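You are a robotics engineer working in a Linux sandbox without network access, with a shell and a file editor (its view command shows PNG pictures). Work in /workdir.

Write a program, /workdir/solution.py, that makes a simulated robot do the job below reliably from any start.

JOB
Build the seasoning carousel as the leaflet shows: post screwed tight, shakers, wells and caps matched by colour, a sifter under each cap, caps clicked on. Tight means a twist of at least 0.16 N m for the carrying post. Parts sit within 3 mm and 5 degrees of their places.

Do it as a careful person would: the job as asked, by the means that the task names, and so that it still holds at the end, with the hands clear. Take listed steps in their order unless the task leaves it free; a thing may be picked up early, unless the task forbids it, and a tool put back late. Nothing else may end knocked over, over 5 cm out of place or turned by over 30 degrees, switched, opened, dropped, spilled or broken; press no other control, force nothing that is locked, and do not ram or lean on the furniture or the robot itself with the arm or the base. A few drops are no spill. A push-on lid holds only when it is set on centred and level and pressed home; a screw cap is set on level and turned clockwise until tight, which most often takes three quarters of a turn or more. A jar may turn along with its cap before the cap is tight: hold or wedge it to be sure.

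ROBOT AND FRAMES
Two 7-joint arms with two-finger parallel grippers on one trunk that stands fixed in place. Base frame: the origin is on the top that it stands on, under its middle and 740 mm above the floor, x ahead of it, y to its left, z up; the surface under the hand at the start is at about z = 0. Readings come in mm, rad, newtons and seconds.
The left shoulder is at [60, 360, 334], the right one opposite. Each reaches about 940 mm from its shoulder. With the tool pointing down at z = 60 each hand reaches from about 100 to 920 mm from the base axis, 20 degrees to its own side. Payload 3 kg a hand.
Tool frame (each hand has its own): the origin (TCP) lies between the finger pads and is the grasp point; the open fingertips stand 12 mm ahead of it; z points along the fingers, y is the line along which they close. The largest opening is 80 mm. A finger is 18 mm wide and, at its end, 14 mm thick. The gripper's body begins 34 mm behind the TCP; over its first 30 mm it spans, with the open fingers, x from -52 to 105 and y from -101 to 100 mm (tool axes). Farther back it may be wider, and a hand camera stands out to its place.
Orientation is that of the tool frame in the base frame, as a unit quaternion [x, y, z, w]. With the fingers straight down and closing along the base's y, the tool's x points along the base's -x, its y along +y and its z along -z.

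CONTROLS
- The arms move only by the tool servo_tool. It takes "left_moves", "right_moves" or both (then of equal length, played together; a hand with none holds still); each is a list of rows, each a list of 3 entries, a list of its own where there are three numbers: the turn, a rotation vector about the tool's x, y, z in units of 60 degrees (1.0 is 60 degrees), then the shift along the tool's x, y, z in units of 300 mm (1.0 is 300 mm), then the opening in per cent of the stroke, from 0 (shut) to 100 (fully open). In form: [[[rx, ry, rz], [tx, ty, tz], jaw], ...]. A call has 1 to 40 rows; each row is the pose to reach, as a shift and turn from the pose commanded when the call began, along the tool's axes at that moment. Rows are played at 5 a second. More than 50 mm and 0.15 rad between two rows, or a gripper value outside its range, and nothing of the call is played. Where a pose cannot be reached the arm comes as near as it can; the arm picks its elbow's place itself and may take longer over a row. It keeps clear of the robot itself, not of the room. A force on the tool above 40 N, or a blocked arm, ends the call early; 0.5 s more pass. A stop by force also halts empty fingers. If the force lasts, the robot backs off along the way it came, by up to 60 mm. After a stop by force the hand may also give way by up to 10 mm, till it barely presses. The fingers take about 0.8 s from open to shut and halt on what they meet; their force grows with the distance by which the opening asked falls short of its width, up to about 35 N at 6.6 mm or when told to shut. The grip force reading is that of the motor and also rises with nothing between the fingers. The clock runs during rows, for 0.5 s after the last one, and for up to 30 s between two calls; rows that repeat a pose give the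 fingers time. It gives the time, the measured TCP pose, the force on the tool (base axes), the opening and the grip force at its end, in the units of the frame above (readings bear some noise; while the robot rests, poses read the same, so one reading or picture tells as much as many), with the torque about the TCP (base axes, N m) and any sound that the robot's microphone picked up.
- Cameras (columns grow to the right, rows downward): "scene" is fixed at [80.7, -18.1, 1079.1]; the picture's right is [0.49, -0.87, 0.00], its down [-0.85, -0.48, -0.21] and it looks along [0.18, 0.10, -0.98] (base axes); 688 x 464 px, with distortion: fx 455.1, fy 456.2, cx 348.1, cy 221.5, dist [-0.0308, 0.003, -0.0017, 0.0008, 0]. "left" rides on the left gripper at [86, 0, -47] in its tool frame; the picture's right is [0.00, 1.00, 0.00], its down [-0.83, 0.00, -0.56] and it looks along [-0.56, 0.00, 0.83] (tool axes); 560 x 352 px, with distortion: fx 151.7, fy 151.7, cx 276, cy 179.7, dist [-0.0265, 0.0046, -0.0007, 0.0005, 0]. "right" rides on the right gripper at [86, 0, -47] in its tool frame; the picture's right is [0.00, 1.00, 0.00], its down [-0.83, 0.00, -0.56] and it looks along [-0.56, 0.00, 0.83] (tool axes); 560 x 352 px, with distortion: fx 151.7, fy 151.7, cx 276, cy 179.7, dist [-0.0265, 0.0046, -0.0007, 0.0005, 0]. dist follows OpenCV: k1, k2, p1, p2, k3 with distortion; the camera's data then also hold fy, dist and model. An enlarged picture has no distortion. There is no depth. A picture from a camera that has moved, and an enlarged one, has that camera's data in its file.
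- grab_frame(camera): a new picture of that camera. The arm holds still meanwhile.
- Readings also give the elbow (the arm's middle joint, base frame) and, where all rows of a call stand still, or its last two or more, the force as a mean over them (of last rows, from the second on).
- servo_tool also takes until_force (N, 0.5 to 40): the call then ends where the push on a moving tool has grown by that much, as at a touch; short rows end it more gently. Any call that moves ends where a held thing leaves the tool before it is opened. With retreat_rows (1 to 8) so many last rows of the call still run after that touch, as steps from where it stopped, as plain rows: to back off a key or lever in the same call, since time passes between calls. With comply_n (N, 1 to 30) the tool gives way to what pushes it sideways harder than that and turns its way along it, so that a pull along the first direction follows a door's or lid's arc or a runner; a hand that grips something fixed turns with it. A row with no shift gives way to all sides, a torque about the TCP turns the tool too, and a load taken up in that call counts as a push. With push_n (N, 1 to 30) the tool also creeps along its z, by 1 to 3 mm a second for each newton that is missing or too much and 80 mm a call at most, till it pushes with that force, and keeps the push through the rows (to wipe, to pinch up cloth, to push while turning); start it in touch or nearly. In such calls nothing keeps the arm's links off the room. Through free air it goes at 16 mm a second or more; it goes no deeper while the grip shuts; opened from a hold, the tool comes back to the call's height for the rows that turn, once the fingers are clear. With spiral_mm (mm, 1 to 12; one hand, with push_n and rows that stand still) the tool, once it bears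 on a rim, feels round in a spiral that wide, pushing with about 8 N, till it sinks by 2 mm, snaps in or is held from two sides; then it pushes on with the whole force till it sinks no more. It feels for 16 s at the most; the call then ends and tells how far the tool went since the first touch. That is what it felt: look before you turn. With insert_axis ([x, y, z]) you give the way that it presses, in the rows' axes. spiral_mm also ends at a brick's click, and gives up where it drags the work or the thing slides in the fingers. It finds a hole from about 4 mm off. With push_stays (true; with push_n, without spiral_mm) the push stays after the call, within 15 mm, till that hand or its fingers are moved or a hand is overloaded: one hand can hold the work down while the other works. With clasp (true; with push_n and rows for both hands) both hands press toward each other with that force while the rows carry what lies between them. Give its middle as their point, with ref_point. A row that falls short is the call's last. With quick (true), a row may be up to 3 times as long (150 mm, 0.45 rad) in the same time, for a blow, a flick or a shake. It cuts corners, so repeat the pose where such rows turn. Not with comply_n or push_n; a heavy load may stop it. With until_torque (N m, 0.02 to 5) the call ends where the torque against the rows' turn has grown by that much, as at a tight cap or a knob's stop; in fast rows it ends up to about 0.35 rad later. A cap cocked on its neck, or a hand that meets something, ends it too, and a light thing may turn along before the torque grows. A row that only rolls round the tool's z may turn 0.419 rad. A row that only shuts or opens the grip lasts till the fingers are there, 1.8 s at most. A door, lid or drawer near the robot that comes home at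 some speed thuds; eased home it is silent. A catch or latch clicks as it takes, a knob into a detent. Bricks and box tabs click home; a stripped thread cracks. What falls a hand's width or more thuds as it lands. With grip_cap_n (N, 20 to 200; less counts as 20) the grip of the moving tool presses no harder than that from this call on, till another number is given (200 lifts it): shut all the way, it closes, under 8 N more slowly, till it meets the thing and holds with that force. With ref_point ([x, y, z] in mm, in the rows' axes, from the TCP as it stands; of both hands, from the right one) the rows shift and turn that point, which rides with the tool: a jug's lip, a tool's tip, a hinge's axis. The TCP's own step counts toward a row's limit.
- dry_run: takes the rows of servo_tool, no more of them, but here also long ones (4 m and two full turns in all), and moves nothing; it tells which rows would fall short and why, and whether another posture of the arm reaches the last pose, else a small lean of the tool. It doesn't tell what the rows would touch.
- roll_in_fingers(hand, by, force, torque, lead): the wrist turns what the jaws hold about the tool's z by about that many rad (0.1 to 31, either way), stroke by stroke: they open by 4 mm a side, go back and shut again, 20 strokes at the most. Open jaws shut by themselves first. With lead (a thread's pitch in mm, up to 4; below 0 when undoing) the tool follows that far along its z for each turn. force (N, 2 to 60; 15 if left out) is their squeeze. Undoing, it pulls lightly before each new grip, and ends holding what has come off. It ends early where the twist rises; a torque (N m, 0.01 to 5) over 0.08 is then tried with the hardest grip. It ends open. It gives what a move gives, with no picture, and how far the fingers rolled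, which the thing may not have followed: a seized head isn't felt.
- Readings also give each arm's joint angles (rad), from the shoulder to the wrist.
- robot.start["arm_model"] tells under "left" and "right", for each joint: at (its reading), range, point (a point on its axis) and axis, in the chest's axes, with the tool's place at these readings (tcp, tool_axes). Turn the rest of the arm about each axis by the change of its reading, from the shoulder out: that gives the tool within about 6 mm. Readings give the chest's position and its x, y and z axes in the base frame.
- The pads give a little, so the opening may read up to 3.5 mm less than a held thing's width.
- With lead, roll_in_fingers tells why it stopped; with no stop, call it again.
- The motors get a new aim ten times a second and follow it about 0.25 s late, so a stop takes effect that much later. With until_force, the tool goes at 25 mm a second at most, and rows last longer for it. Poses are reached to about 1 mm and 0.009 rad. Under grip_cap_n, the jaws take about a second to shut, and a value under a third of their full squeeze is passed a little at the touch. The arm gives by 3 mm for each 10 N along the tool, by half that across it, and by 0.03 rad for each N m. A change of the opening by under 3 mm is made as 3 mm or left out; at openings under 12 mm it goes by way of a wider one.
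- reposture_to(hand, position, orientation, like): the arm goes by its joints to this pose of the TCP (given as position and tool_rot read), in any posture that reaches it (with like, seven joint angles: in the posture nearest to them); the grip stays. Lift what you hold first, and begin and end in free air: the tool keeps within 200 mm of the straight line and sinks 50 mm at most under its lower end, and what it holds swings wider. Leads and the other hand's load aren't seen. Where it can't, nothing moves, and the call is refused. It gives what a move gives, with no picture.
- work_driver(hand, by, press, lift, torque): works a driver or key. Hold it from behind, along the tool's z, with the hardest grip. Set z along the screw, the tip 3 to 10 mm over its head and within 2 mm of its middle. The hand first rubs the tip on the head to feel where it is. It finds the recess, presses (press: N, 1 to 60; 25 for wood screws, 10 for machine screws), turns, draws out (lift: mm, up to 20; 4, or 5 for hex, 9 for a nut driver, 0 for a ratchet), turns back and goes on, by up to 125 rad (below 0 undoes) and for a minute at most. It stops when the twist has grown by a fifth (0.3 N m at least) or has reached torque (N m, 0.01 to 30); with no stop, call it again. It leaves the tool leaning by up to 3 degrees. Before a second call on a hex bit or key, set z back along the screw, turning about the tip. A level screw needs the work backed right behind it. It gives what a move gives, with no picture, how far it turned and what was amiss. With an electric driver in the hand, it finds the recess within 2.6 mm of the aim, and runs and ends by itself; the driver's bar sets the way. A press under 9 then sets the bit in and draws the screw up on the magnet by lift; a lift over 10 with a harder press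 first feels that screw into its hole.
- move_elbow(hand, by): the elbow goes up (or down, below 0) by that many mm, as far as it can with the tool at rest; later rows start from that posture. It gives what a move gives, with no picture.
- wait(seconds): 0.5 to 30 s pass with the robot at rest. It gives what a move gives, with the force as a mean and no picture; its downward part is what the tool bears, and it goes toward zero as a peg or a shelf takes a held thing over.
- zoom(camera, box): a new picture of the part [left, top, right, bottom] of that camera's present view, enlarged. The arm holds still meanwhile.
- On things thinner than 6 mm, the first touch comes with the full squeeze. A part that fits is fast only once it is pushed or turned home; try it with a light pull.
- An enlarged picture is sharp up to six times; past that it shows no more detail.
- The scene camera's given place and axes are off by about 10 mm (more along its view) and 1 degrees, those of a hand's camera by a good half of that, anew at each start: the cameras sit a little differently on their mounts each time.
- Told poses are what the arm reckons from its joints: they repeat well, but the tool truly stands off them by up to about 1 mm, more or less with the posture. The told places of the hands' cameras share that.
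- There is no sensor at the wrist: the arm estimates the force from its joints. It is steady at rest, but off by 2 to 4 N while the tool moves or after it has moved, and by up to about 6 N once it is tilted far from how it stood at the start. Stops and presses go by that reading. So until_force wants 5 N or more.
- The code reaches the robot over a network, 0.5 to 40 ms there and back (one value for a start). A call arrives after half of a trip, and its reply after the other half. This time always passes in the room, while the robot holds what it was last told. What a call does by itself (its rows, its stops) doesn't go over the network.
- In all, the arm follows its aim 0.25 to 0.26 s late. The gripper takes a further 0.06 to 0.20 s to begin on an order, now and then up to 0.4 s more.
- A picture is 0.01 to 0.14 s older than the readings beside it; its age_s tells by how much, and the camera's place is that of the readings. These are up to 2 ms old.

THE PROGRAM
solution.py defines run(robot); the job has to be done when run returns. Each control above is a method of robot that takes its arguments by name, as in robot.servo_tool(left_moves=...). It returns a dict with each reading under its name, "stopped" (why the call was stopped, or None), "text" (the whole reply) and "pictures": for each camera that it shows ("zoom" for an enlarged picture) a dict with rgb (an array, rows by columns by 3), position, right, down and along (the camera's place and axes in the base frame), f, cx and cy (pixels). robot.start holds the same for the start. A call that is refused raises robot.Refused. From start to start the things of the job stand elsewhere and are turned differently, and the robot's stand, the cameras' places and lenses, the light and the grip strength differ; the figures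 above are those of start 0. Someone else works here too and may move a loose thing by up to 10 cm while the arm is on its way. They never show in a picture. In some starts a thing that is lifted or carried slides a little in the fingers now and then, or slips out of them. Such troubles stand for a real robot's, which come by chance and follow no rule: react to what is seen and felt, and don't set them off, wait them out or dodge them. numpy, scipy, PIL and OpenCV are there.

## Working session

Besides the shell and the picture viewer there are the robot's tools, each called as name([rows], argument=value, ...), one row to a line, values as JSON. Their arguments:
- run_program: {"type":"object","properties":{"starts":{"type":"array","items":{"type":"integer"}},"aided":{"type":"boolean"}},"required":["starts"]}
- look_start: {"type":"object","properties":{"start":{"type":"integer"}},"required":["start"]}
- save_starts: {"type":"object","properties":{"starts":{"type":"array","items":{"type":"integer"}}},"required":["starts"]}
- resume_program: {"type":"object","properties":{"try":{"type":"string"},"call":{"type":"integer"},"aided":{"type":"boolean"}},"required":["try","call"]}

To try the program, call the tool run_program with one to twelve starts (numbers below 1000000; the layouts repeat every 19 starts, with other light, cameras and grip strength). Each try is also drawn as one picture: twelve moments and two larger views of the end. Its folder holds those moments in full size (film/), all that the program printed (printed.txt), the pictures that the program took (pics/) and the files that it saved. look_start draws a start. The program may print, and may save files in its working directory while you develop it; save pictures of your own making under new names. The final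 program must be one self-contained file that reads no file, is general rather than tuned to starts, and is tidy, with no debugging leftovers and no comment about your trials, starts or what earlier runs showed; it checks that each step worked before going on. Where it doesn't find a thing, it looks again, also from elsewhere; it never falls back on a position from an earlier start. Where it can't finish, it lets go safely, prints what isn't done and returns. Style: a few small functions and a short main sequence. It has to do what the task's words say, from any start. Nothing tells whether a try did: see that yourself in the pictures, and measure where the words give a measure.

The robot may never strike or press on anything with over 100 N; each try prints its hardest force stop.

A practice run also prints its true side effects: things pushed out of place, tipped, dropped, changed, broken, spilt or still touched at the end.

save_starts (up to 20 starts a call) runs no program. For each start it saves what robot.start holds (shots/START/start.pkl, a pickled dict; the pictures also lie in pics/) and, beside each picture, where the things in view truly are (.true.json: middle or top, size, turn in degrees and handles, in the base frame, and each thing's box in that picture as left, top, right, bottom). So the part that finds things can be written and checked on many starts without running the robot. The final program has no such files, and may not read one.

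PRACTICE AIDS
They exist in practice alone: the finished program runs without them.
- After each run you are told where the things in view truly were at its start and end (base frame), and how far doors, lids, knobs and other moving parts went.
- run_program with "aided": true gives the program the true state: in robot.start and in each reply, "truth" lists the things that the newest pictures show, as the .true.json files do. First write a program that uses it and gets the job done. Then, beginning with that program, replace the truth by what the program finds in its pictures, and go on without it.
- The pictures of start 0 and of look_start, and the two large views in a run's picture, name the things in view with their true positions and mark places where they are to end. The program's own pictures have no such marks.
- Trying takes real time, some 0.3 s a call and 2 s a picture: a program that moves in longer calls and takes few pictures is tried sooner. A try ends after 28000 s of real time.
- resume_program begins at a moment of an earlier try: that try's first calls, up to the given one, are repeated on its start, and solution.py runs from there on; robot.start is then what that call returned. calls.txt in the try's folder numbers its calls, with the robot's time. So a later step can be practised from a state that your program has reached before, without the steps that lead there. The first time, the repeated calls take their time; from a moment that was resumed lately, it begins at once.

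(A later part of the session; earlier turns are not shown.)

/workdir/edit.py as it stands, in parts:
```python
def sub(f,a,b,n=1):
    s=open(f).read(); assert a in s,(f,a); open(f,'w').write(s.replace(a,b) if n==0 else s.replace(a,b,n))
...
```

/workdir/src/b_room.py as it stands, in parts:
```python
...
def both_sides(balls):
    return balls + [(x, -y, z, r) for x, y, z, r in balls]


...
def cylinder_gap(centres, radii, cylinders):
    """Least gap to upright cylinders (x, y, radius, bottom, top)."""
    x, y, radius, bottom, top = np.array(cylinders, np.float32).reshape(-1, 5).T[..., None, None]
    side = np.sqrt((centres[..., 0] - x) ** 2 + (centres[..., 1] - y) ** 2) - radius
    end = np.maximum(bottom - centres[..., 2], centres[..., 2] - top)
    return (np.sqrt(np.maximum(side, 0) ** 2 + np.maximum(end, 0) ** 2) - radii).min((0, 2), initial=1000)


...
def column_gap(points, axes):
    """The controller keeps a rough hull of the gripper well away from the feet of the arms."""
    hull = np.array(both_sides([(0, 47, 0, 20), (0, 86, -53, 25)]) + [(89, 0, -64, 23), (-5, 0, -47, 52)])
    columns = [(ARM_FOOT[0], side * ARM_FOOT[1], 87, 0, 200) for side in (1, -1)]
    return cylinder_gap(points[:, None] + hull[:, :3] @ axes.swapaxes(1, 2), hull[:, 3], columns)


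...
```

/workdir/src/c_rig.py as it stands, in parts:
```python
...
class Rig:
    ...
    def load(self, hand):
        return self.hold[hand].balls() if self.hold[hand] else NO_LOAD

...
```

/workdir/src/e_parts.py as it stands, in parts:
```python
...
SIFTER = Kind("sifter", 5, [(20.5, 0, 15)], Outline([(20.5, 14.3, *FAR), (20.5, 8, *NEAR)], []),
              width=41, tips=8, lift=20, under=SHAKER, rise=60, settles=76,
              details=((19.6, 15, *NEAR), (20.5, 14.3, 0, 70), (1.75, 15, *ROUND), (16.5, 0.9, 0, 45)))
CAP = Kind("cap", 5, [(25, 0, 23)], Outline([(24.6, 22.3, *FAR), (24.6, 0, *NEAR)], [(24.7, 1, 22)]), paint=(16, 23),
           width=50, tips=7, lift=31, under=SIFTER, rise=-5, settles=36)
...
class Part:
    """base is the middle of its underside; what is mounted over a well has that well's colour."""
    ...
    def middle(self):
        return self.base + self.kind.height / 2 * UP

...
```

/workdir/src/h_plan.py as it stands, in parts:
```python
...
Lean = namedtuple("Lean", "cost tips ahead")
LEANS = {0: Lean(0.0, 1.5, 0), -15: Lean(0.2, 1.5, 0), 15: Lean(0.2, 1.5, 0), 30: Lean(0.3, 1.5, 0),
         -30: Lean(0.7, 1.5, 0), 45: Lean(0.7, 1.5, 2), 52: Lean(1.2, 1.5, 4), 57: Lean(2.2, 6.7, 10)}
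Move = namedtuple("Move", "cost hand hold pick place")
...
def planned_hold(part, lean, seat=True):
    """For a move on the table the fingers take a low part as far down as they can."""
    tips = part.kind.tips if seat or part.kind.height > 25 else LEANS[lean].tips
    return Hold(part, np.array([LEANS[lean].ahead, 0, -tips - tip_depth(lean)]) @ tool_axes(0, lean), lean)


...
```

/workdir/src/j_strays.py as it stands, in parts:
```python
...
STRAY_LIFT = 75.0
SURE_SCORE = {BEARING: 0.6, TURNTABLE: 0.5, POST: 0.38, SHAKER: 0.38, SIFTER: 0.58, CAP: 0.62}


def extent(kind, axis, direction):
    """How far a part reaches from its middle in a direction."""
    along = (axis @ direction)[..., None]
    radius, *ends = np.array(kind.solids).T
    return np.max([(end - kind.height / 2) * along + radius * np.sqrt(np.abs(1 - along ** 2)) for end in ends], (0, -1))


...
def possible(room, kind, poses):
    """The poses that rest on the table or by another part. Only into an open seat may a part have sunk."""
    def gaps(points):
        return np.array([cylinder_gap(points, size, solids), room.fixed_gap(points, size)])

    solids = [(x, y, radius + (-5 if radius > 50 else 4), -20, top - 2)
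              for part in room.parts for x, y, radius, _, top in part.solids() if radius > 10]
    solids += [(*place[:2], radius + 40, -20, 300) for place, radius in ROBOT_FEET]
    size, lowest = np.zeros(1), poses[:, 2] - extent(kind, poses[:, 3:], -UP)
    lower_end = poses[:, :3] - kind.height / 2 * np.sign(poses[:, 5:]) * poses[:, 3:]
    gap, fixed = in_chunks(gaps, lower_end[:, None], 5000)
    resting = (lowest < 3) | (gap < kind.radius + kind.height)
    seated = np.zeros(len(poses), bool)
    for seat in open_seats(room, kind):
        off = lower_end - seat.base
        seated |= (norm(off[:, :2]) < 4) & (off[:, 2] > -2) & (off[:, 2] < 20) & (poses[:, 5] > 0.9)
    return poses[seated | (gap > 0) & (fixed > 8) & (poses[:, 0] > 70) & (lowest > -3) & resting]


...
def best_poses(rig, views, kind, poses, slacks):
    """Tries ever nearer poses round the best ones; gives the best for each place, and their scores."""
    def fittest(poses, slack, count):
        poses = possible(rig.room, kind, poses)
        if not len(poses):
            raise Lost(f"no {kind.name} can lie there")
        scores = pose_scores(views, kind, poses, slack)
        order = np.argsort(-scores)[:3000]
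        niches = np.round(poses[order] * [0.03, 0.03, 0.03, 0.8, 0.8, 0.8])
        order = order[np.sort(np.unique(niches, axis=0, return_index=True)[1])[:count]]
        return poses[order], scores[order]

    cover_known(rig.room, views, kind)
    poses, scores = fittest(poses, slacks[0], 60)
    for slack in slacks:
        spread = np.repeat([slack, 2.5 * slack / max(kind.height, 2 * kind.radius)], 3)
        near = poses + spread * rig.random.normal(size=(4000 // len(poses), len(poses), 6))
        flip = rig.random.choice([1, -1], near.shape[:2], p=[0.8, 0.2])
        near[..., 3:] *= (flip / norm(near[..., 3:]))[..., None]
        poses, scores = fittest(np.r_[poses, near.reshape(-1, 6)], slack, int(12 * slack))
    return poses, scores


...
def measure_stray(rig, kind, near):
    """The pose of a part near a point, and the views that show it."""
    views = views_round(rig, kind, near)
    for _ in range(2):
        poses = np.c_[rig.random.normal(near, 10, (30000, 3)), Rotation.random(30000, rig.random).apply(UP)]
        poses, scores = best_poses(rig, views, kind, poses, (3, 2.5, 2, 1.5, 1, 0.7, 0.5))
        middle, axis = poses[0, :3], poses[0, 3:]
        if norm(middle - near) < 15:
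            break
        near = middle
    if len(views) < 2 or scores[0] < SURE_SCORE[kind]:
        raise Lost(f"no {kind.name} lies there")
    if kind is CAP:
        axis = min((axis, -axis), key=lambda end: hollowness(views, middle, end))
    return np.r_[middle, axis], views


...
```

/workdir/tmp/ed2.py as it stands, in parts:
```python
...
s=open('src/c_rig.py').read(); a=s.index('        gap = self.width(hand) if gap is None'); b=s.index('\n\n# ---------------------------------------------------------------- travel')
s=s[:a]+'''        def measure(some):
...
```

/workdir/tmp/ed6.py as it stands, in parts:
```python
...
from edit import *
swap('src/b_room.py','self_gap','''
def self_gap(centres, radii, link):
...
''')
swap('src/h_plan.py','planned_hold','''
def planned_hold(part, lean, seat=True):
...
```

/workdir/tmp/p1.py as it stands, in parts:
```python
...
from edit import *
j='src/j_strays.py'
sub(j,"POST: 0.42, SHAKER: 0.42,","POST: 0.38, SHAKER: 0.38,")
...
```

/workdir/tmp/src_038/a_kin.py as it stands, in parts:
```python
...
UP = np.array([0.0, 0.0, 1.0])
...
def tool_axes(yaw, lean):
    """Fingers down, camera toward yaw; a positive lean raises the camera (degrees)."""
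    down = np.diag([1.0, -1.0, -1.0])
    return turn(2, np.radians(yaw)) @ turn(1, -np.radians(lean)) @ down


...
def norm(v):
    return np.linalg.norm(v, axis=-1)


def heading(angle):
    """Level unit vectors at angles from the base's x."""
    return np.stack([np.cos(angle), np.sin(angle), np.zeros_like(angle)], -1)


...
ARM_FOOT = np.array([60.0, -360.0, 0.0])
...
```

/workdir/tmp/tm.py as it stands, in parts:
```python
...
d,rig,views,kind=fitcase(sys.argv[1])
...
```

```bash
cd /workdir && cat tmp/col4.py; echo ------; cat tmp/col2.py | head -40; python -c "
import pickle
for f in ('col','col2'):
    d=pickle.load(open('tmp/%s.pkl'%f,'rb')); print(type(d), len(d)); print([getattr(x,'shape',x) for x in d][:3] if not isinstance(d,dict) else d.keys())
" | cut -c1-800
```

```text
import sys; sys.path[:0]=['.','tmp']
from sim import *
A=pickle.load(open('tmp/col2.pkl','rb'))
P=[(p+short*heading(np.array(a))-ARM_FOOT,r) for p,r,jaw,rad,short,a,q in A]
p=np.array([x[0] for x in P]); r=np.array([x[1] for x in P])
def terms(v):
    y1,z1,r1,y2,z2,r2,xc,zc,rc,xd,zd,rd=v
    def g(pt,R,top=1e3):
        c=p+np.array(pt)@r.swapaxes(1,2); side=np.hypot(c[:,0],c[:,1]); return side-R+3*np.maximum(c[:,2]-top,0)
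    return np.array([np.minimum.reduce([g((0,y,z1),r1) for y in (-y1,0,y1)]),np.minimum.reduce([g((0,y,z2),r2) for y in (-y2,y2)]),g((xc,0,zc),rc,157),g((xd,0,zd),rd)])
f=lambda v: terms(v).min(0)
best=None
for seed in range(16):
    R=np.random.default_rng(seed); v0=np.array([40,-10,120,78,-45,125,90,-69,123,-35,-37,122.])+R.normal(0,5,12)
    s=least_squares(f,v0,loss='soft_l1',f_scale=1.5)
    if best is None or s.cost<best.cost: best=s
print(best.x.round(0),best.cost); e=f(best.x); T=terms(best.x); print(np.percentile(e,[0,2,10,50,90,98,100]),np.bincount(T.argmin(0)))
for k in np.argsort(-np.abs(e))[:12]:
    a=np.arctan2(p[k,1],p[k,0]); print('lean %.0f yawrel %.0f az %.0f z %.0f rad %.0f'%(np.degrees(np.arcsin(r[k,2,0])),np.degrees(wrap(np.arctan2(r[k,0,1],-r[k,1,1])-a)),np.degrees(a),p[k,2],norm(p[k,:2])),T[:,k].round())
L=pickle.load(open('tmp/layouts.pkl','rb')); out=[]
for n in range(19):
    for t in L[n]['parts']:
        d=min(norm(t[1]-ARM_FOOT*MIRROR[h]) for h in HANDS)
        if d<135: out.append((round(d),n,t[0],*t[1][:2].round()))
print(sorted(out))
------
import sys; sys.path[:0]=['.','tmp']
from sim import *
import re, collections
P=pickle.load(open('runs/025_start1/probe.pkl','rb')); rads = np.linspace(200, 95, 36)
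D=[]; why=collections.Counter()
for q,a,z,jaw,axes,text in P:
    m=re.search(r'\(row (\d+): ([^;]*); short by ([\d.]+) mm',text)
    why[m and m.group(2)]+=1
    if not m or 'body' not in m.group(2): continue
    row,short=int(m.group(1)),float(m.group(3))
    if row==1: continue
    rad=rads[row-1]; p=ARM_FOOT+rad*heading(np.array(a))+z*UP
    D.append((p,axes,jaw,rad,short,a,q))
print(why); pickle.dump(D,open('tmp/col2.pkl','wb'))
rows=[(round(np.degrees(np.arcsin(r[2,0]))),np.degrees(wrap(np.arctan2(r[0,1],-r[1,1])-a+(np.pi if r[2,0]>.1 else 0))),np.degrees(a),p[2],jaw,rad,short,column_gap(p[None],r[None])[0]) for p,r,jaw,rad,short,a,q in D]
for lean in (-15,0,15,30,45,52):
    X=[x for x in rows if x[0]==lean]; X.sort(key=lambda x:x[3])
    for x in X[::max(1,len(X)//12)]: print('lean %d yawrel %.0f az %.0f z %.0f jaw %d rad %.0f short %.0f col %.0f'%x)
<class 'list'> 428
[(array([107.26691414, 171.76713572, 114.27393521]), array([[ 3.73992164e-01, -9.27431545e-01,  7.69273407e-04],
       [-9.27401542e-01, -3.73986515e-01, -7.77604389e-03],
       [ 7.49944628e-03,  2.19475414e-03, -9.99969470e-01]]), array([-0.05210806, -0.18548491,  1.18937534,  2.86609546, -2.65239748,
       -0.37869743, -0.51429126]), np.float64(84.60504920748227), np.float32(17.15078), np.float32(42.176758), np.float32(80.09529)), (array([116.43445347, 172.23453722, 108.52615329]), array([[ 0.40465551, -0.91446365,  0.00318712],
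       [-0.91439031, -0.40466392, -0.01172449],
       [ 0.01201133,  0.00183011, -0.99992619]]), array([-0.188972  , -0.15622024,  1.29216314,  2.85766147, -2.6810158 ,
       -0.34908446, -0.48870248]), np.float64(86.92012088051732), np.float32(15.333519), np.float32(45.349075), np.float32(80.07759)), (array([ 97.53137745, 181.49261957, 117.90933799]), array([[ 0.34623107, -0.93814416, -0.00309605],
       [-0.93813525, -0.34624205,  0.00432347],
       [-0.00512802,  0.00140759, -0.99998586]]), array([ 0.07777943, -0.22380035,  1.07692452,  2.90065397, -2.61732012,
       -0.40321333, -0.56301409]), np.float64(73.2669068646357), np.float32(10.964165), np.float32(34.19928), np.float32(71.05597))]
<class 'list'> 339
[(array([ 166.08788637, -246.99398084,   87.92990143]), array([[ 0.5411486 ,  0.84092699,  0.        ],
       [ 0.84092699, -0.5411486 ,  0.        ],
       [ 0.        ,  0.        , -1.        ]]), np.int64(80), np.float64(155.0), 4.0, 0.8169637832055737, array([ 0.417,  0.414,  0.958,  2.265, -0.536,  0.709, -0.253])), (array([ 104.43552081, -211.5059446 ,   14.3669886 ]), array([[ 0.50530423,  0.86294127,  0.        ],
       [ 0.86294127, -0.50530423,  0.        ],
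       [ 0.        ,  0.        , -1.        ]]), np.int64(44), np.float64(155.0), 4.0, 1.280035938889562, array([ 0.417,  0.414,  0.958,  2.265, -0.536,  0.709, -0.253])), (array([ 157.94607724, -243.76503988,   63.51900526]), array([[ 0.14025754,  0.99011506,  0.        ],
       [ 0.99011506, -0.14025754,  0.        ],
       [ 0.        ,  0.        , -1.        ]]), np.int64(80), np.float64(152.0), 5.0, 0.8705813612028267, array([ 0.417,  0.414,  0.958,  2.265, -0.536,  0.709, -0.253]))]
```

```bash
cd /workdir && cat > tmp/col5.py <<'E'
import sys; sys.path[:0]=['.','tmp']
from sim import *
A=pickle.load(open('tmp/col2.pkl','rb'))
P=[(p+short*heading(np.array(a)),r) for p,r,jaw,rad,short,a,q in A]
n0=len(P)
h=planned_hold(Part(SIFTER,np.zeros(3)),57,False)
for spot,yaw,f in [((128,448),-128,16),((139,448),-135,21),((182,378),-173,22),((116,460),-120,20),((180,324),165,22),((180,324),157,20),((110,245),120,20),((110,245),120,19)]:
    ax=tool_axes(-yaw,57); P.append((np.array([spot[0],-spot[1],0.])-ax@h.base+f*heading(np.radians(np.array(-yaw))),ax))
p=np.array([x[0] for x in P]); r=np.array([x[1] for x in P])
e=column_gap(p,r); print('now',np.percentile(e,[0,2,10,50,90,98,100]),e[n0:])
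az=np.degrees(np.arctan2(p[:,1]-ARM_FOOT[1],p[:,0]-ARM_FOOT[0])); lean=np.degrees(np.arcsin(r[:,2,0]))
for lo in range(-100,100,20):
    m=(az>=lo)&(az<lo+20)
    if m.any(): print(lo,m.sum(),np.percentile(e[m],[0,10,50,90,100]).round(1))
for l in sorted(set(lean.round())):
    m=lean.round()==l; print('lean',l,m.sum(),np.percentile(e[m],[0,10,50,90,100]).round(1))
def model(v):
    cx,cy,y1,r1,y2,z2,r2,xc,zc,rc,xd,zd,rd,z1=v
    hull=np.array(both_sides([(0,y1,z1,r1),(0,y2,z2,r2)])+[(xc,0,zc,rc),(xd,0,zd,rd)])
    return cylinder_gap(p[:,None]+hull[:,:3]@r.swapaxes(1,2),hull[:,3],[(cx,cy,87,0,200)])
v0=np.array([60,-360,47,20,86,-53,25,89,-64,23,-5,-47,52,0.])
w=np.r_[np.ones(n0),np.full(len(p)-n0,3)]
s=least_squares(lambda v:np.r_[w*model(v),(v-v0)*.1],v0,loss='soft_l1',f_scale=2,diff_step=None,x_scale=1,jac=lambda v:np.array([(np.r_[w*model(v+d),(v+d-v0)*.1]-np.r_[w*model(v-d),(v-d-v0)*.1])/.6 for d in .3*np.eye(len(v))]).T)
e=model(s.x); print(s.x.round(1),np.percentile(e,[0,2,10,50,90,98,100]),e[n0:])
for l in sorted(set(lean.round())):
    m=lean.round()==l; print('lean',l,m.sum(),np.percentile(e[m],[0,10,50,90,100]).round(1))
E
python tmp/col5.py
```

```text
now [-17.48  -6.16   3.89  12.3   14.98  16.35  46.79] [ 0.41  2.47  6.52 -0.19  8.49 10.52 10.63 11.63]
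-80 1 [-0.2 -0.2 -0.2 -0.2 -0.2]
-60 2 [0.4 0.6 1.4 2.3 2.5]
-20 32 [ 0.8  6.5 11.1 13.  13.9]
0 77 [-14.5  -3.9  11.1  14.8  16.8]
20 71 [-6.2  9.6 13.2 14.6 16.4]
40 77 [-10.6   5.9  13.2  15.2  22.5]
60 63 [-17.5   6.9  12.8  15.2  46.8]
80 20 [-1.7  4.7 10.3 14.9 32. ]
lean -15.0 55 [10.8 11.3 13.3 14.2 15.5]
lean 0.0 46 [ 9.9 11.  13.7 16.1 32. ]
lean 15.0 69 [-1.7  8.5 12.8 15.7 21.9]
lean 30.0 48 [-17.5   8.   11.7  13.3  46.8]
lean 45.0 59 [-14.5  -6.2  10.4  13.9  14.9]
lean 52.0 62 [-0.4  2.8 11.8 13.8 15.3]
lean 57.0 8 [-0.2  0.2  7.5 10.9 11.6]
[  63.8 -354.3   46.5   28.6   84.5  -55.1   33.4   94.6  -78.1   29.2   -7.3  -50.    57.8   -1.8] [-27.9  -12.96  -3.79   0.07   2.93   6.64  35.2 ] [ 0.21 -0.66  0.34  0.28  3.16 -1.53 -1.77 -0.81]
lean -15.0 55 [-2.3 -1.5 -0.   1.2  1.8]
lean 0.0 46 [-4.4 -1.7 -0.1  1.8 21.2]
lean 15.0 69 [-10.9  -3.9  -0.1   1.8  11.7]
lean 30.0 48 [-27.9  -3.4   1.1   2.4  35.2]
lean 45.0 59 [-17.5 -12.    0.3   5.7   7. ]
lean 52.0 62 [-9.6 -3.6  0.   5.6  6.6]
lean 57.0 8 [-1.8 -1.6 -0.2  1.2  3.2]
```

```bash
cd /workdir && cat > tmp/scores.py <<'E'
import re,glob,numpy as np,collections
R=collections.defaultdict(list)
for f in sorted(glob.glob('runs/03[5-9]*/log.txt')+glob.glob('runs/04*/log.txt')):
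    for l in open(f):
        m=re.search(r'poor (\w+) \[([^\]]*)\] (-?[\d.]+) TRUE \[([^\]]*)\]',l) or re.search(r'STRAY (\w+) \[([^\]]*)\] tilt \d+ score ([\d.]+) #\d+ TRUE \[([^\]]*)\]',l)
        if not m: continue
        p=np.array(m[2].split(),float)[:3]; t=np.array(m[4].split(','),float); ok=np.linalg.norm(p-t)<4
        low=p[2]<{'shaker':36,'post':56}.get(m[1],27)
        R[m[1],'table' if low else 'high',bool(ok)].append((float(m[3]),f.split('/')[1],p.round().tolist()))
for k,v in sorted(R.items()):
    v.sort(reverse=not k[2]); print(k,len(v),[x[0] for x in v[:10]],v[0][1:],v[1][1:] if len(v)>1 else '')
E
python tmp/scores.py
```

```text
('bearing', 'table', True) 2 [0.96, 0.98] ('041_start66', [232.0, -597.0, 3.0]) ('035_start120', [308.0, -323.0, 4.0])
('cap', 'high', True) 1 [0.63] ('036_start117', [250.0, 145.0, 102.0]) 
('cap', 'table', True) 20 [0.77, 0.78, 0.79, 0.79, 0.8, 0.8, 0.81, 0.83, 0.87, 0.88] ('036_start117', [411.0, -15.0, 25.0]) ('036_start117', [311.0, -87.0, 25.0])
('post', 'table', True) 6 [0.6, 0.6, 0.64, 0.66, 0.67, 0.69] ('035_start120', [441.0, -116.0, 55.0]) ('041_start67', [511.0, -185.0, 55.0])
('shaker', 'high', False) 1 [-0.05] ('041_start72', [725.0, 374.0, 38.0]) 
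('shaker', 'high', True) 6 [0.53, 0.53, 0.53, 0.54, 0.54, 0.66] ('041_start72', [233.0, -128.0, 66.0]) ('041_start72', [233.0, -128.0, 66.0])
('shaker', 'table', False) 17 [0.11, 0.06, 0.02, 0.01, 0.01, 0.01, -0.04, -0.05, -0.05, -0.05] ('041_start72', [750.0, 316.0, 31.0]) ('041_start72', [736.0, 303.0, 31.0])
('shaker', 'table', True) 31 [0.45, 0.47, 0.48, 0.52, 0.54, 0.55, 0.55, 0.56, 0.57, 0.59] ('041_start67', [362.0, 303.0, 23.0]) ('040_start1007', [348.0, 527.0, 23.0])
('sifter', 'high', False) 89 [0.84, 0.64, 0.6, 0.54, 0.53, 0.53, 0.47, 0.43, 0.42, 0.42] ('035_start120', [366.0, 29.0, 83.0]) ('035_start120', [311.0, 106.0, 84.0])
('sifter', 'high', True) 4 [0.36, 0.45, 0.77, 0.78] ('035_start120', [333.0, -17.0, 41.0]) ('035_start120', [331.0, -17.0, 41.0])
('sifter', 'table', False) 132 [0.56, 0.45, 0.43, 0.43, 0.43, 0.41, 0.41, 0.39, 0.37, 0.33] ('038_start125', [309.0, -32.0, 13.0]) ('041_start66', [397.0, -150.0, 15.0])
('sifter', 'table', True) 25 [0.52, 0.52, 0.53, 0.53, 0.54, 0.54, 0.54, 0.55, 0.55, 0.55] ('041_start66', [396.0, -150.0, 7.0]) ('041_start66', [396.0, -150.0, 8.0])
('turntable', 'table', True) 1 [0.72] ('035_start120', [394.0, -184.0, 16.0]) 
```

```bash
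cd /workdir && cat edit.py; cat tmp/tm.py; echo ----; cat tmp/tf.py; ls runs/041_start62/ov/*.fit | sed -n 1,30p | xargs -n1 basename | tr '\n' ' '; ls runs/041_start66/ov/*.fit | xargs -n1 basename | tr '\n' ' '
```

```text
def sub(f,a,b,n=1):
    s=open(f).read(); assert a in s,(f,a); open(f,'w').write(s.replace(a,b) if n==0 else s.replace(a,b,n))
def swap(f,name,new):
    """replace top-level def/class `name`"""
    import re
    s=open(f).read(); m=re.search(r'^(def|class) %s\b'%name,s,re.M); assert m,name
    e=re.search(r'\n\n\n(?=\S)',s[m.start():]); end=m.start()+e.start()+1 if e else len(s)
    new=new.strip('\n')
    open(f,'w').write(s[:m.start()]+(new+'\n'+s[end:] if new else s[end+2:]))
exec(open('/workdir/tmp/tf.py').read().split("if __name__")[0])
d,rig,views,kind=fitcase(sys.argv[1])
def views_round(*a): return views
for seed in range(4):
    rig.random=np.random.default_rng(seed)
    try: p=measure_stray(rig,kind,np.array(eval(sys.argv[2])))[0]; print(p.round(1),R[1][0])
    except Lost as e: print(e,R[0][0],R[1][0])
----
"""tf.py run:NN ...: redo a saved fit"""
exec(open('/workdir/tmp/ts.py').read())
_b=best_poses
def best_poses(*a):
    global R; R=_b(*a); return R
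def fitcase(a):
    run,n=a.split(':'); d=pickle.load(open(glob.glob('/workdir/runs/%s*/ov/bp%02d_*.fit'%(run,int(n)))[0],'rb')); room=Room(); room.right,room.left,room.leaflet=d['room']
    room.parts=[Part(KINDS[t[0]],*t[1:]) for t in d['parts']]; views=[]
    if run=='034':
        for p in room.mounted()[1:]: p.base=p.base-9*UP
    for p,e,x in d['views']: v=View(p,np.zeros(6)); v.eye,v.axes=e,x; views.append(v)
    return d,types.SimpleNamespace(room=room,random=np.random.default_rng(int(os.environ.get('SEED',0)))),views,KINDS[d['kind']]
if __name__=='__main__':
  ims=[]
  for a in sys.argv[1:]:
    d,rig,views,kind=fitcase(a); t0=time.time()
    if len(views)>4:
        M=search_table(rig,kind,views); P=[R[0][np.argmin(norm(R[0][:,:3]-m))] for m in M]; S=[R[1][np.argmin(norm(R[0][:,:3]-m))] for m in M]
        print(a,kind.name,' '.join('%.2f(%d,%d,%d t%d)'%(s,*p[:3],tilt(p)) for p,s in zip(P,S)),'%.0fs'%(time.time()-t0))
    else:
        poses=np.c_[rig.random.normal(d['best'][0][0,:3],10,(30000,3)),Rotation.random(30000,rig.random).apply(UP)]
        P,S=best_poses(rig,views,kind,poses,(3,2.5,2,1.5,1,0.7,0.5)); print(a,kind.name,len(views),P[0,:3].round(1),'tilt %.0f score %.2f'%(tilt(P[0]),S[0]),'was',d['best'][0][0,:3].round(1),'%.2f'%d['best'][1][0],'%.0fs'%(time.time()-t0))
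        ims+=[draw(v,kind,P[0],a) for v in views]
  if ims: ims+=[ims[0]*0]*(-len(ims)%4); cv2.imwrite('/workdir/tmp/m.png',np.vstack([np.hstack(ims[i:i+4]) for i in range(0,len(ims),4)]))
bp01_240.fit bp02_348.fit bp03_369.fit bp04_408.fit bp05_453.fit bp06_588.fit bp07_609.fit bp08_652.fit bp09_777.fit bp10_944.fit bp11_944.fit bp12_958.fit bp13_958.fit bp14_980.fit bp15_996.fit bp16_996.fit bp17_1017.fit bp18_1078.fit bp19_1078.fit bp20_1078.fit bp21_1103.fit bp22_1103.fit bp23_1120.fit bp24_1141.fit bp25_1141.fit bp26_1160.fit bp27_1190.fit bp28_1190.fit bp29_1204.fit bp30_1204.fit bp01_155.fit bp02_325.fit bp03_579.fit bp04_579.fit bp05_601.fit bp06_641.fit bp07_782.fit bp08_782.fit bp09_801.fit bp10_819.fit bp11_837.fit bp12_854.fit bp13_964.fit bp14_985.fit bp15_985.fit bp16_1004.fit bp17_1019.fit bp18_1019.fit bp19_1041.fit bp20_1059.fit bp21_1177.fit bp22_1177.fit bp23_1188.fit bp24_1188.fit bp25_1209.fit bp26_1230.fit bp27_1287.fit bp28_1287.fit bp29_1297.fit bp30_1297.fit bp31_1318.fit bp32_1338.fit bp33_1360.fit bp34_1399.fit bp35_1399.fit bp36_1422.fit bp37_1438.fit bp38_1438.fit bp39_1457.fit bp40_1474.fit bp41_1532.fit bp42_1532.fit bp43_1551.fit bp44_1574.fit bp45_1574.fit bp46_1590.fit bp47_1590.fit bp48_1612.fit bp49_1672.fit bp50_1672.fit bp51_1695.fit bp52_1711.fit bp53_1711.fit bp54_1735.fit bp55_1735.fit bp56_1756.fit bp57_1813.fit bp58_1813.fit bp59_1832.fit bp60_1854.fit bp61_1872.fit bp62_1891.fit bp63_1941.fit bp64_1960.fit bp65_1978.fit bp66_1978.fit bp67_1997.fit bp68_2015.fit bp69_2073.fit bp70_2073.fit bp71_2092.fit bp72_2111.fit bp73_2111.fit bp74_2131.fit bp75_2148.fit bp76_2208.fit bp77_2208.fit bp78_2227.fit bp79_2247.fit bp80_2260.fit bp81_2281.fit 
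```

```bash
cd /workdir && cat src/d_sight.py
```

```text
# ---------------------------------------------------------------- pictures

# Round things are told by their outlines. A rim is (radius, height, first, last): it shows where
# the line of sight rises between these angles (degrees) from its outward direction.
# A wall is (radius, bottom, top): its two flanks show.
Outline = namedtuple("Outline", "rims walls")
NEAR, FAR, ROUND = (0, 88), (92, 180), (0, 180)


class View:
    """A picture with the place of its camera, put right by the error of the camera's mount."""

    def __init__(self, picture, mount):
        self.picture = picture
        self.tones = np.log(picture["rgb"].astype(np.float32) + 12)
        self.cover()
        self.place(mount)

    def place(self, mount):
        told = np.array([self.picture[name] for name in ("right", "down", "along")])
        self.eye = np.array(self.picture["position"]) + mount[:3] @ told
        self.axes = Rotation.from_rotvec(mount[3:]).as_matrix() @ told

    def cover(self, things=(), spared=()):
        """From now on no edges are seen where the things (clouds of points) are, save where the spared ones are."""
        self.slopes, self.bare = {}, np.ones(self.tones.shape[:2] + (1,), np.uint8)
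        for value, clouds in enumerate((things, spared)):
            for points in clouds:
                if ((points - self.eye) @ self.axes[2]).min() > 30:
                    cv2.fillConvexPoly(self.bare, cv2.convexHull(self.pixels(points).round().astype(np.int32)), value)

    def pixels(self, points):
        local = (points - self.eye) @ self.axes.T
        depth = np.maximum(local[..., 2:], 1.0)
        return local[..., :2] / depth * self.picture["f"] + [self.picture["cx"], self.picture["cy"]]

    def scale(self, point):
        """Pixels to the mm at a point."""
        return self.picture["f"] / ((point - self.eye) @ self.axes[2])

    def blur(self, points, slack):
        """The blur that lets edges lie off by a slack (mm) at the points."""
        return np.clip(round(2 * slack * self.scale(points.reshape(-1, 3).mean(0))) / 2, 1, 12)

    def shows(self, points, margin=0.0):
        """Which points lie in the picture by a margin (mm), and above the fingers."""
        local = (points - self.eye) @ self.axes.T
        pixels, edge = self.pixels(points), margin * self.scale(points)[..., None]
        inside = (pixels > edge) & (pixels < self.tones.shape[1::-1] - edge)
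        return inside.all(-1) & (local[..., 1] + margin < 0.42 * local[..., 2])

    def sample(self, image, pixels):
        """Values of an image at pixels; not a number outside it."""
        rows = pixels.reshape(-1, pixels.shape[-2], 2).astype(np.float32)
        values = cv2.remap(image, rows, None, cv2.INTER_LINEAR, borderValue=[np.nan] * 4)
        return values.reshape(pixels.shape[:-1] + image.shape[2:])

    def contrast(self, pixels, normals, blur):
        """The size of a step in colour across and along an edge."""
        if blur not in self.slopes:
            smooth = cv2.GaussianBlur(self.tones, (0, 0), blur)
            x, y = (cv2.Sobel(smooth, -1, *d) * (np.hypot(blur, 1) * 2.5 / 8) for d in ((1, 0), (0, 1)))
            x, y = (2.5 * g - 1.9 * g.mean(2, keepdims=True) for g in (x, y))
            self.slopes[blur] = np.dstack([(x * x).sum(2), (x * y).sum(2), (y * y).sum(2)]) * self.bare
        xx, xy, yy = np.moveaxis(self.sample(self.slopes[blur], pixels), -1, 0)
        across = xx * normals[..., 0] ** 2 + 2 * xy * normals[..., 0] * normals[..., 1] + yy * normals[..., 1] ** 2
        return across, xx + yy - across


def outline_points(outline, base, axis, eye, spacing):
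    """Points and directions of an outline for bases (n by 3) and axes, and which of them the eye can see."""
    base, axis = base[:, None], np.broadcast_to(axis, base.shape)[:, None]
    rise = ((eye - base) * axis).sum(-1)
    toward = eye - base - rise[..., None] * axis
    away = np.maximum(norm(toward), 1e-6)
    toward = toward / away[..., None]
    beside = np.cross(axis, toward)
    points, directions, shown = [], [], []
    for radius, height, first, last in outline.rims:
        angle = np.linspace(0, 2 * np.pi, int(np.clip(2 * np.pi * radius / spacing, 16, 120)), endpoint=False)[:, None]
        points.append(base + height * axis + radius * (np.cos(angle) * toward + np.sin(angle) * beside))
        directions.append(np.cos(angle) * beside - np.sin(angle) * toward)
        sight = np.degrees(np.arctan2(rise - height, away * np.cos(angle.T) - radius))
        shown.append((sight >= first) & (sight <= last))
    for radius, bottom, top in outline.walls:
        count = int((top - bottom) / spacing / 1.5) + 1
        height = np.tile(np.linspace(bottom, top, count + 2)[1:-1], 2)[:, None]
        share = np.minimum(radius / away, 1)[..., None]
        side = np.repeat([-1, 1], count)[:, None] * np.sqrt(1 - share ** 2)
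        points.append(base + height * axis + radius * (share * toward + side * beside))
        directions.append(np.broadcast_to(axis, points[-1].shape))
        shown.append(np.broadcast_to(share[:, 0] < 0.7, points[-1].shape[:2]))
    return np.concatenate(points, 1), np.concatenate(directions, 1), np.concatenate(shown, 1)


def edge_lines(view, points, directions):
    """Pixels and normals in the picture of edges through points."""
    pixels = view.pixels(points)
    along = view.pixels(points + 0.1 * directions) - pixels
    return pixels, along[..., ::-1] * [1, -1] / (norm(along)[..., None] + 1e-9)


def edge_match(view, points, directions, blur):
    """From -1 to 1, how well the picture has such edges."""
    across, along = view.contrast(*edge_lines(view, points, directions), blur)
    return np.nan_to_num((across - 2 * along) / (across + 2 * along + 0.06 ** 2))


def outline_score(view, outline, bases, slack=1.0):
    """For each base, how well the picture has the outline of a thing that stands there."""
    def score(some):
        points, directions, shown = outline_points(outline, some, UP, view.eye, 3.0 + slack)
        return (edge_match(view, points, directions, blur) * shown).sum(1) / np.maximum(shown.sum(1), 1)

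    blur = view.blur(bases, slack)
    return in_chunks(score, bases, 300)


def outline_pixels(view, outline, base, axis=UP):
    points, directions, shown = outline_points(outline, base[None], axis, view.eye, 2.0)
    return *edge_lines(view, points[0], directions[0]), shown[0]


def edge_pixels(view, pixels, normals, reach):
    """For each outline pixel the edge near it, and how much to trust that edge."""
    offsets = np.linspace(-reach, reach, 41)
    across, along = view.contrast(pixels[:, None] + offsets[:, None] * normals[:, None], normals[:, None], 1.2)
    strength = np.sqrt(np.nan_to_num(across - along).clip(0))
    peak = (strength == ndimage.maximum_filter1d(strength, 5, axis=1)) & (np.abs(offsets) < reach)
    merit = peak * strength / (strength + 0.25) * np.exp(-(offsets / reach) ** 2)
    best = merit.argmax(1)
    found = strength[np.arange(len(best)), best] * (merit.max(1) > 0)
    weight = (strength - 0.7 * found[:, None]).clip(0) * (np.abs(offsets - offsets[best, None]) < 2) + 1e-9
    shift = (weight * offsets).sum(1) / weight.sum(1)
    return pixels + shift[:, None] * normals, found ** 2 / (found ** 2 + 0.08 ** 2)


def fit_outlines(scene, start, spread, reaches=(2.0, 1.0, 0.7)):
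    """Moves parameters till the outlines of scene(parameters) lie on edges; spread is how well each is known.

    scene gives a list of (view, outline, base, axis). Returns the parameters and the share that lies on edges.
    """
    def traced(values):
        return [outline_pixels(*thing) for thing in scene(values)]

    def misses(values):
        return np.concatenate([((pixels - edge) * normals).sum(1) / scale
                               for (pixels, _, _), (edge, _, normals, scale) in zip(traced(values), targets)])

    values, spread = np.array(start, float), np.asarray(spread, float)
    for reach in reaches:
        targets = []
        for (view, _, base, _), (pixels, normals, shown) in zip(scene(values), traced(values)):
            edge, trust = edge_pixels(view, pixels, normals, max(reach * view.scale(base), 2.0))
            targets.append((edge, np.where(shown, trust, np.nan), normals, view.scale(base)))
        trust = np.concatenate([target[1] for target in targets])
        miss = misses(values)
        slope = np.stack([(misses(values + 0.01 * step) - miss) / 0.01 for step in np.diag(spread)], 1)
        change = np.zeros(len(values))
        for _ in range(8):
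            weight = np.nan_to_num(trust) / (1 + ((miss + slope @ change) / (0.35 * reach)) ** 2) ** 2
            change = -np.linalg.solve(slope.T * weight @ slope + 0.5 * np.eye(len(values)),
                                      slope.T * weight @ miss + 0.5 * (values - start) / spread)
        values = values + change * spread
    return values, np.nanmean(trust * (np.abs(miss + slope @ change) < 0.5 * reach))


def photograph(rig, hand, points):
    """An enlarged picture that takes in the points, placed in the frame of the tool's readings."""
    lens = rig.lens[hand]
    local = ((points - rig.point(hand)) @ rig.axes(hand) - lens.at) @ lens.axes.T
    pixels = np.clip(local[:, :2] / np.maximum(local[:, 2:], 1) * lens.focal + lens.centre, 0, lens.size)
    box = [*np.floor(pixels.min(0)), *np.ceil(pixels.max(0))]
    rig.call("wait", seconds=0.5)
    picture = rig.call("zoom", camera=hand, box=[int(side) for side in box])["pictures"]["zoom"]
    return View(dict(picture, position=rig.point(hand) + rig.axes(hand) @ lens.at), rig.mount[hand])


def drum(base, radius, height):
    """Points on the rims of an upright drum."""
    ring = base + radius * heading(np.arange(12) * np.pi / 6)
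    return np.concatenate([ring, ring + height * UP])
```

```bash
cd /workdir && python - <<'E'
from edit import *
sub('src/b_room.py','''    hull = np.array(both_sides([(0, 47, 0, 20), (0, 86, -53, 25)]) + [(89, 0, -64, 23), (-5, 0, -47, 52)])
    columns = [(ARM_FOOT[0], side * ARM_FOOT[1], 87, 0, 200) for side in (1, -1)]
''','''    hull = np.array(both_sides([(0, 46.5, -2, 17), (0, 84.5, -55, 21.5)]) + [(94.5, 0, -78, 17), (-7, 0, -50, 46)])
    columns = [(64, side * 354, 87, 0, 200) for side in (1, -1)]
''')
sub('src/h_plan.py','57: Lean(2.2, 6.7, 10)','57: Lean(2.2, 6.7, 5)')
sub('src/j_strays.py','radius + 40, -20, 300','radius + 25, -20, 300')
sub('src/j_strays.py','''    if len(views) < 2 or scores[0] < SURE_SCORE[kind]:
''','''    on_table = middle[2] < extent(kind, axis, -UP) + 2
    if len(views) < 2 or scores[0] < min(SURE_SCORE[kind], TABLE_SCORE if on_table else 1):
''')
sub('src/j_strays.py','''SIFTER: 0.58, CAP: 0.62}
''','''SIFTER: 0.58, CAP: 0.62}
TABLE_SCORE = 0.47  # is enough on the table, where little looks like a part
''')
E
python tmp/col5.py | head -1; python tmp/tm.py 041_start62:10 "[114,434,7.5]"; python tmp/tm.py 041_start66:03 "[395,-150,7.5]"; (./simall.sh 1 > tmp/o1.txt 2>&1 &)
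```

```text
now [-15.96  -1.1    7.18  11.72  14.62  18.52  47.06] [7.24 6.25 7.09 7.36 9.95 5.05 4.83 5.79]
[116.2 434.8   7.6  -0.1  -0.1   1. ] 0.8034208086758663
[116.1 435.1   7.8  -0.1  -0.1   1. ] 0.7952778430969566
[116.3 434.9   8.7  -0.1  -0.1   1. ] 0.779868934393896
[116.1 434.6   8.   -0.1  -0.1   1. ] 0.7935823813847841
no sifter lies there [ 404.58 -155.02   34.64   -0.3     0.51   -0.81] 0.0
no sifter lies there [ 398.33 -156.51   16.12    0.1     0.41   -0.91] 0.0
no sifter lies there [ 363.21 -134.03   19.72   -0.75   -0.44    0.5 ] 0.0
no sifter lies there [ 386.73 -136.75   29.88   -0.85    0.35    0.39] 0.0
```

```bash
cd /workdir && grep -E "poor sifter \[39" runs/041_start66/log.txt | cut -c1-150 | head -12; python tmp/tm.py 041_start66:07 "[395,-150,7.5]";
```

```text
1338  2171  poor sifter [398.34  37.95  23.62  -0.92   0.03  -0.39] 0.19 TRUE [395.0, -150.0, 8.0] tilt 0
1438  2315  poor sifter [399.29  43.5   23.79  -0.92  -0.01  -0.38] 0.19 TRUE [395.0, -150.0, 8.0] tilt 0
1457  2343  poor sifter [394.12 107.45  23.35  -0.91  -0.04  -0.41] 0.19 TRUE [395.0, -150.0, 8.0] tilt 0
1574  2516  poor sifter [397.03  53.78  21.99  -0.91  -0.05  -0.4 ] 0.19 TRUE [395.0, -150.0, 8.0] tilt 0
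1574  2516  poor sifter [394.22  92.85  22.87  -0.92  -0.02  -0.39] 0.18 TRUE [395.0, -150.0, 8.0] tilt 0
1590  2537  poor sifter [398.5   45.18  23.93  -0.92   0.01  -0.4 ] 0.18 TRUE [395.0, -150.0, 8.0] tilt 0
1590  2537  poor sifter [399.83   9.98  21.63  -0.91  -0.06  -0.4 ] 0.24 TRUE [395.0, -150.0, 8.0] tilt 0
1695  2701  poor sifter [399.36  20.71  21.59  -0.91  -0.04  -0.4 ] 0.19 TRUE [395.0, -150.0, 8.0] tilt 0
1711  2720  poor sifter [395.8   79.59  22.9   -0.92  -0.02  -0.4 ] 0.19 TRUE [395.0, -150.0, 8.0] tilt 0
1854  2941  poor sifter [398.42  43.31  24.04  -0.9   -0.    -0.44] 0.14 TRUE [395.0, -150.0, 8.0] tilt 0
1872  2965  poor sifter [396.23  78.19  21.37  -0.92  -0.04  -0.4 ] 0.18 TRUE [395.0, -150.0, 8.0] tilt 0
1997  3161  poor sifter [398.12  25.16  23.7    0.9    0.06   0.42] 0.12 TRUE [395.0, -150.0, 8.0] tilt 0
[ 395.9 -149.8    7.3   -0.     0.     1. ] 0.5450611860870965
[ 396.1 -149.6    7.3   -0.    -0.     1. ] 0.5455621121130616
no sifter lies there [ 397.8  -149.42   13.81   -0.21    0.04   -0.98] 0.4333078526548769
no sifter lies there [ 395.94 -149.62   14.5     0.02    0.06   -1.  ] 0.43998347875105165
```

```bash
cd /workdir && python - <<'E'
from edit import *
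sub('src/j_strays.py','''        poses, scores = fittest(np.r_[poses, near.reshape(-1, 6)], slack, int(12 * slack))
''','''        standing = poses * [1, 1, 0, 0, 0, 0] + np.r_[kind.height / 2 * UP, UP]
        poses, scores = fittest(np.r_[poses, standing, near.reshape(-1, 6)], slack, int(12 * slack))
''')
E
python tmp/tm.py 041_start66:07 "[395,-150,7.5]"; cat evs.sh; sleep 420; cat tmp/sa.txt tmp/sb.txt | cut -c1-100
```

```text
[ 395.9 -149.7    7.5   -0.     0.     1. ] 0.5441463346040689
[ 396.1 -149.6    7.7   -0.    -0.     1. ] 0.543783272783904
[ 396.  -149.7    7.2   -0.     0.     1. ] 0.5376092897192056
[ 396.  -149.4    7.2   -0.    -0.     1. ] 0.5526434095947651
#!/bin/sh
cd /workdir; out=$1; shift
python tmp/evs.py 0 "$@" > tmp/ea.txt 2>&1 & python tmp/evs.py 1 "$@" > tmp/eb.txt 2>&1; wait
sort -n tmp/ea.txt tmp/eb.txt > tmp/$out.txt; awk '{print $2,$3}' tmp/$out.txt | sort | uniq -c | tr '\n' ';'; echo
0 ok 392 calls 99s cap3.1 sif3.6 sif6.7 | aside sifter [188 260]>[220  28]; aside sifter [113 244]>[
2 ok 337 calls 63s cap3.0 sif3.3 cap3.4 | aside red shaker [ 411 -161]>[300 140]; aside yellow cap [
4 ok 380 calls 99s sif3.1 cap3.2 cap4.0 | aside red shaker [353 311]>[ 320 -196]; aside sifter [156 
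6 ok 364 calls 74s sif2.8 cap7.0 sif11.0 | MOVED red shaker [271. 176.]; aside sifter [110  54]>[420
8 ok 325 calls 120s sif3.1 sif3.4 sif6.5 | aside sifter [144 261]>[ 320 -200]; MOVED turntable [335.
1 ok 353 calls 81s sif3.8 cap4.2 cap6.4 | aside yellow cap [ 181 -323]>[440 152]; aside sifter [299 
3 ok 349 calls 77s sha3.1 sif3.2 sif3.9 | aside sifter [211 341]>[ 320 -184]; aside sifter [166 266]
5 ok 331 calls 90s cap3.4 sha3.6 sif7.0 | aside yellow cap [164 159]>[ 360 -224]; MOVED sifter [130.
7 ok 370 calls 104s sif3.4 sif3.7 sif7.8 | aside yellow cap [165 203]>[ 320 -200]; aside sifter [163
9 ok 338 calls 100s cap2.7 bea2.9 sif3.7 | aside yellow cap [ 217 -331]>[ 280 -592]; aside sifter [ 
```

```bash
cd /workdir && while pgrep -f sim.py >/dev/null; do sleep 5; done; cut -c1-330 tmp/o1.txt
```

```text
0 ok 392 calls 99s cap3.1 sif3.6 sif6.7 | aside sifter [188 260]>[220 28]; aside sifter [113 244]>[320 -192]; MOVED turntable [342. -48.]; MOVED sifter [233. -21.]; MOVED sifter [276. 19.]; aside sifter [164 458]>[340 -12]; MOVED sifter [298. 607.]
1 ok 353 calls 81s sif3.8 cap4.2 cap6.4 | aside yellow cap [181 -323]>[440 152]; aside sifter [299 -87]>[480 252]; MOVED sifter [225. 80.]; MOVED black cap [183. -664.]
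2 ok 337 calls 63s cap3.0 sif3.3 cap3.4 | aside red shaker [411 -161]>[300 140]; aside yellow cap [135 -230]>[420 260]; MOVED green shaker [381. -10.]; MOVED green cap [156. -450.]
3 ok 349 calls 77s sha3.1 sif3.2 sif3.9 | aside sifter [211 341]>[320 -184]; aside sifter [166 266]>[420 -224]; MOVED sifter [184. 578.]; MOVED red cap [180. 83.]
4 ok 380 calls 99s sif3.1 cap3.2 cap4.0 | aside red shaker [353 311]>[320 -196]; aside sifter [156 217]>[240 -136]; MOVED green shaker [407. 326.]; aside sifter [107 475]>[340 -16]; MOVED black cap [194. -309.]
5 ok 331 calls 90s cap3.4 sha3.6 sif7.0 | aside yellow cap [164 159]>[360 -224]; MOVED sifter [130. 165.]; aside sifter [127 449]>[340 -4]
6 ok 364 calls 74s sif2.8 cap7.0 sif11.0 | MOVED red shaker [271. 176.]; aside sifter [110 54]>[420 332]; MOVED post [476. -338.]; MOVED post [521. -337.]; aside sifter [170 321]>[400 -128]; aside blue cap [109 -243]>[440 -108]
7 ok 370 calls 104s sif3.4 sif3.7 sif7.8 | aside yellow cap [165 203]>[320 -200]; aside sifter [163 283]>[400 -280]; MOVED sifter [207. 404.]; MOVED sifter [265. 601.]; MOVED black cap [156. -204.]
8 ok 325 calls 120s sif3.1 sif3.4 sif6.5 | aside sifter [144 261]>[320 -200]; MOVED turntable [335. -34.]; MOVED blue cap [90. -128.]
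9 ok 338 calls 100s cap2.7 bea2.9 sif3.7 | aside yellow cap [217 -331]>[280 -592]; aside sifter [168 -181]>[180 -92]
10 ok 413 calls 126s sif6.5 sif6.5 sif7.0 | aside red shaker [302 322]>[240 -20]; aside sifter [160 296]>[340 -180]; MOVED blue shaker [375. 516.]; MOVED black shaker [329. 509.]; aside sifter [181 379]>[340 0]; aside sifter [141 451]>[340 0]; aside sifter [122 535]>[340 0]; MOVED black cap [135. -190.]
11 FAIL cap yellow [([145., 258.])] 320 calls 96s cap2.6 sha3.7 sif6.9 | aside red shaker [309 305]>[280 -72]; aside red cap [306 307]>[320 -172]; aside sifter [186 263]>[300 8]; MOVED post [488. -186.]; MOVED red shaker [323. -85.]; aside sifter [117 459]>[340 -12]; MOVED sifter [287. -13.]; MOVED yellow cap [145. 258.]; !! the
12 ok 374 calls 120s sif3.5 sif4.2 sif33.3 | MOVED bearing [391. -274.]; MOVED bearing [349. -288.]; aside sifter [220 309]>[340 -204]; aside sifter [145 248]>[360 -304]; MOVED post [530. -150.]; MOVED sifter [294. 498.]; MOVED sifter [194. 520.]; MOVED sifter [392. -223.]
13 ok 395 calls 112s sif6.1 sif6.8 cap39.8 | MOVED bearing [326. -596.]; aside red shaker [297 -98]>[260 -16]; aside red cap [199 -340]>[260 -596]; aside yellow cap [144 -261]>[180 -16]; MOVED post [356. -649.]; aside sifter [96 -49]>[300 -16]; aside sifter [108 36]>[300 4]; MOVED blue cap [107. -560.]
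14 ok 382 calls 110s sha2.5 sha2.6 sif7.2 | aside sifter [151 283]>[500 532]; aside sifter [179 153]>[500 -268]; MOVED black shaker [472. 454.]; MOVED sifter [336. 527.]; MOVED sifter [437. 586.]; MOVED sifter [505. 598.]; MOVED yellow cap [240. -49.]; MOVED yellow cap [165. -24.]; MOVED yellow cap [208. -46.]; MOVED yellow cap 
15 ok 326 calls 82s sif3.7 cap3.9 sif6.6 | MOVED blue shaker [396. 111.]; aside sifter [173 317]>[320 92]
16 ok 363 calls 101s bea2.6 sif3.5 sif4.5 | aside yellow cap [182 154]>[280 -132]; aside sifter [229 303]>[260 -12]; aside sifter [141 225]>[500 -192]; MOVED sifter [219. 483.]; MOVED green cap [151. -40.]
17 ok 335 calls 95s bea2.6 cap3.3 cap7.2 | aside yellow cap [188 -234]>[320 -520]; aside sifter [183 -51]>[320 100]; MOVED sifter [188. 13.]; MOVED sifter [289. 285.]; aside blue cap [143 -443]>[360 80]
18 ok 375 calls 92s sif2.6 sif3.4 sif11.7 | aside red shaker [330 309]>[320 -212]; aside yellow cap [182 164]>[520 -232]; aside sifter [161 245]>[400 -292]; MOVED post [472. -145.]; aside sifter [140 447]>[320 -12]; MOVED green cap [146. -124.]
```

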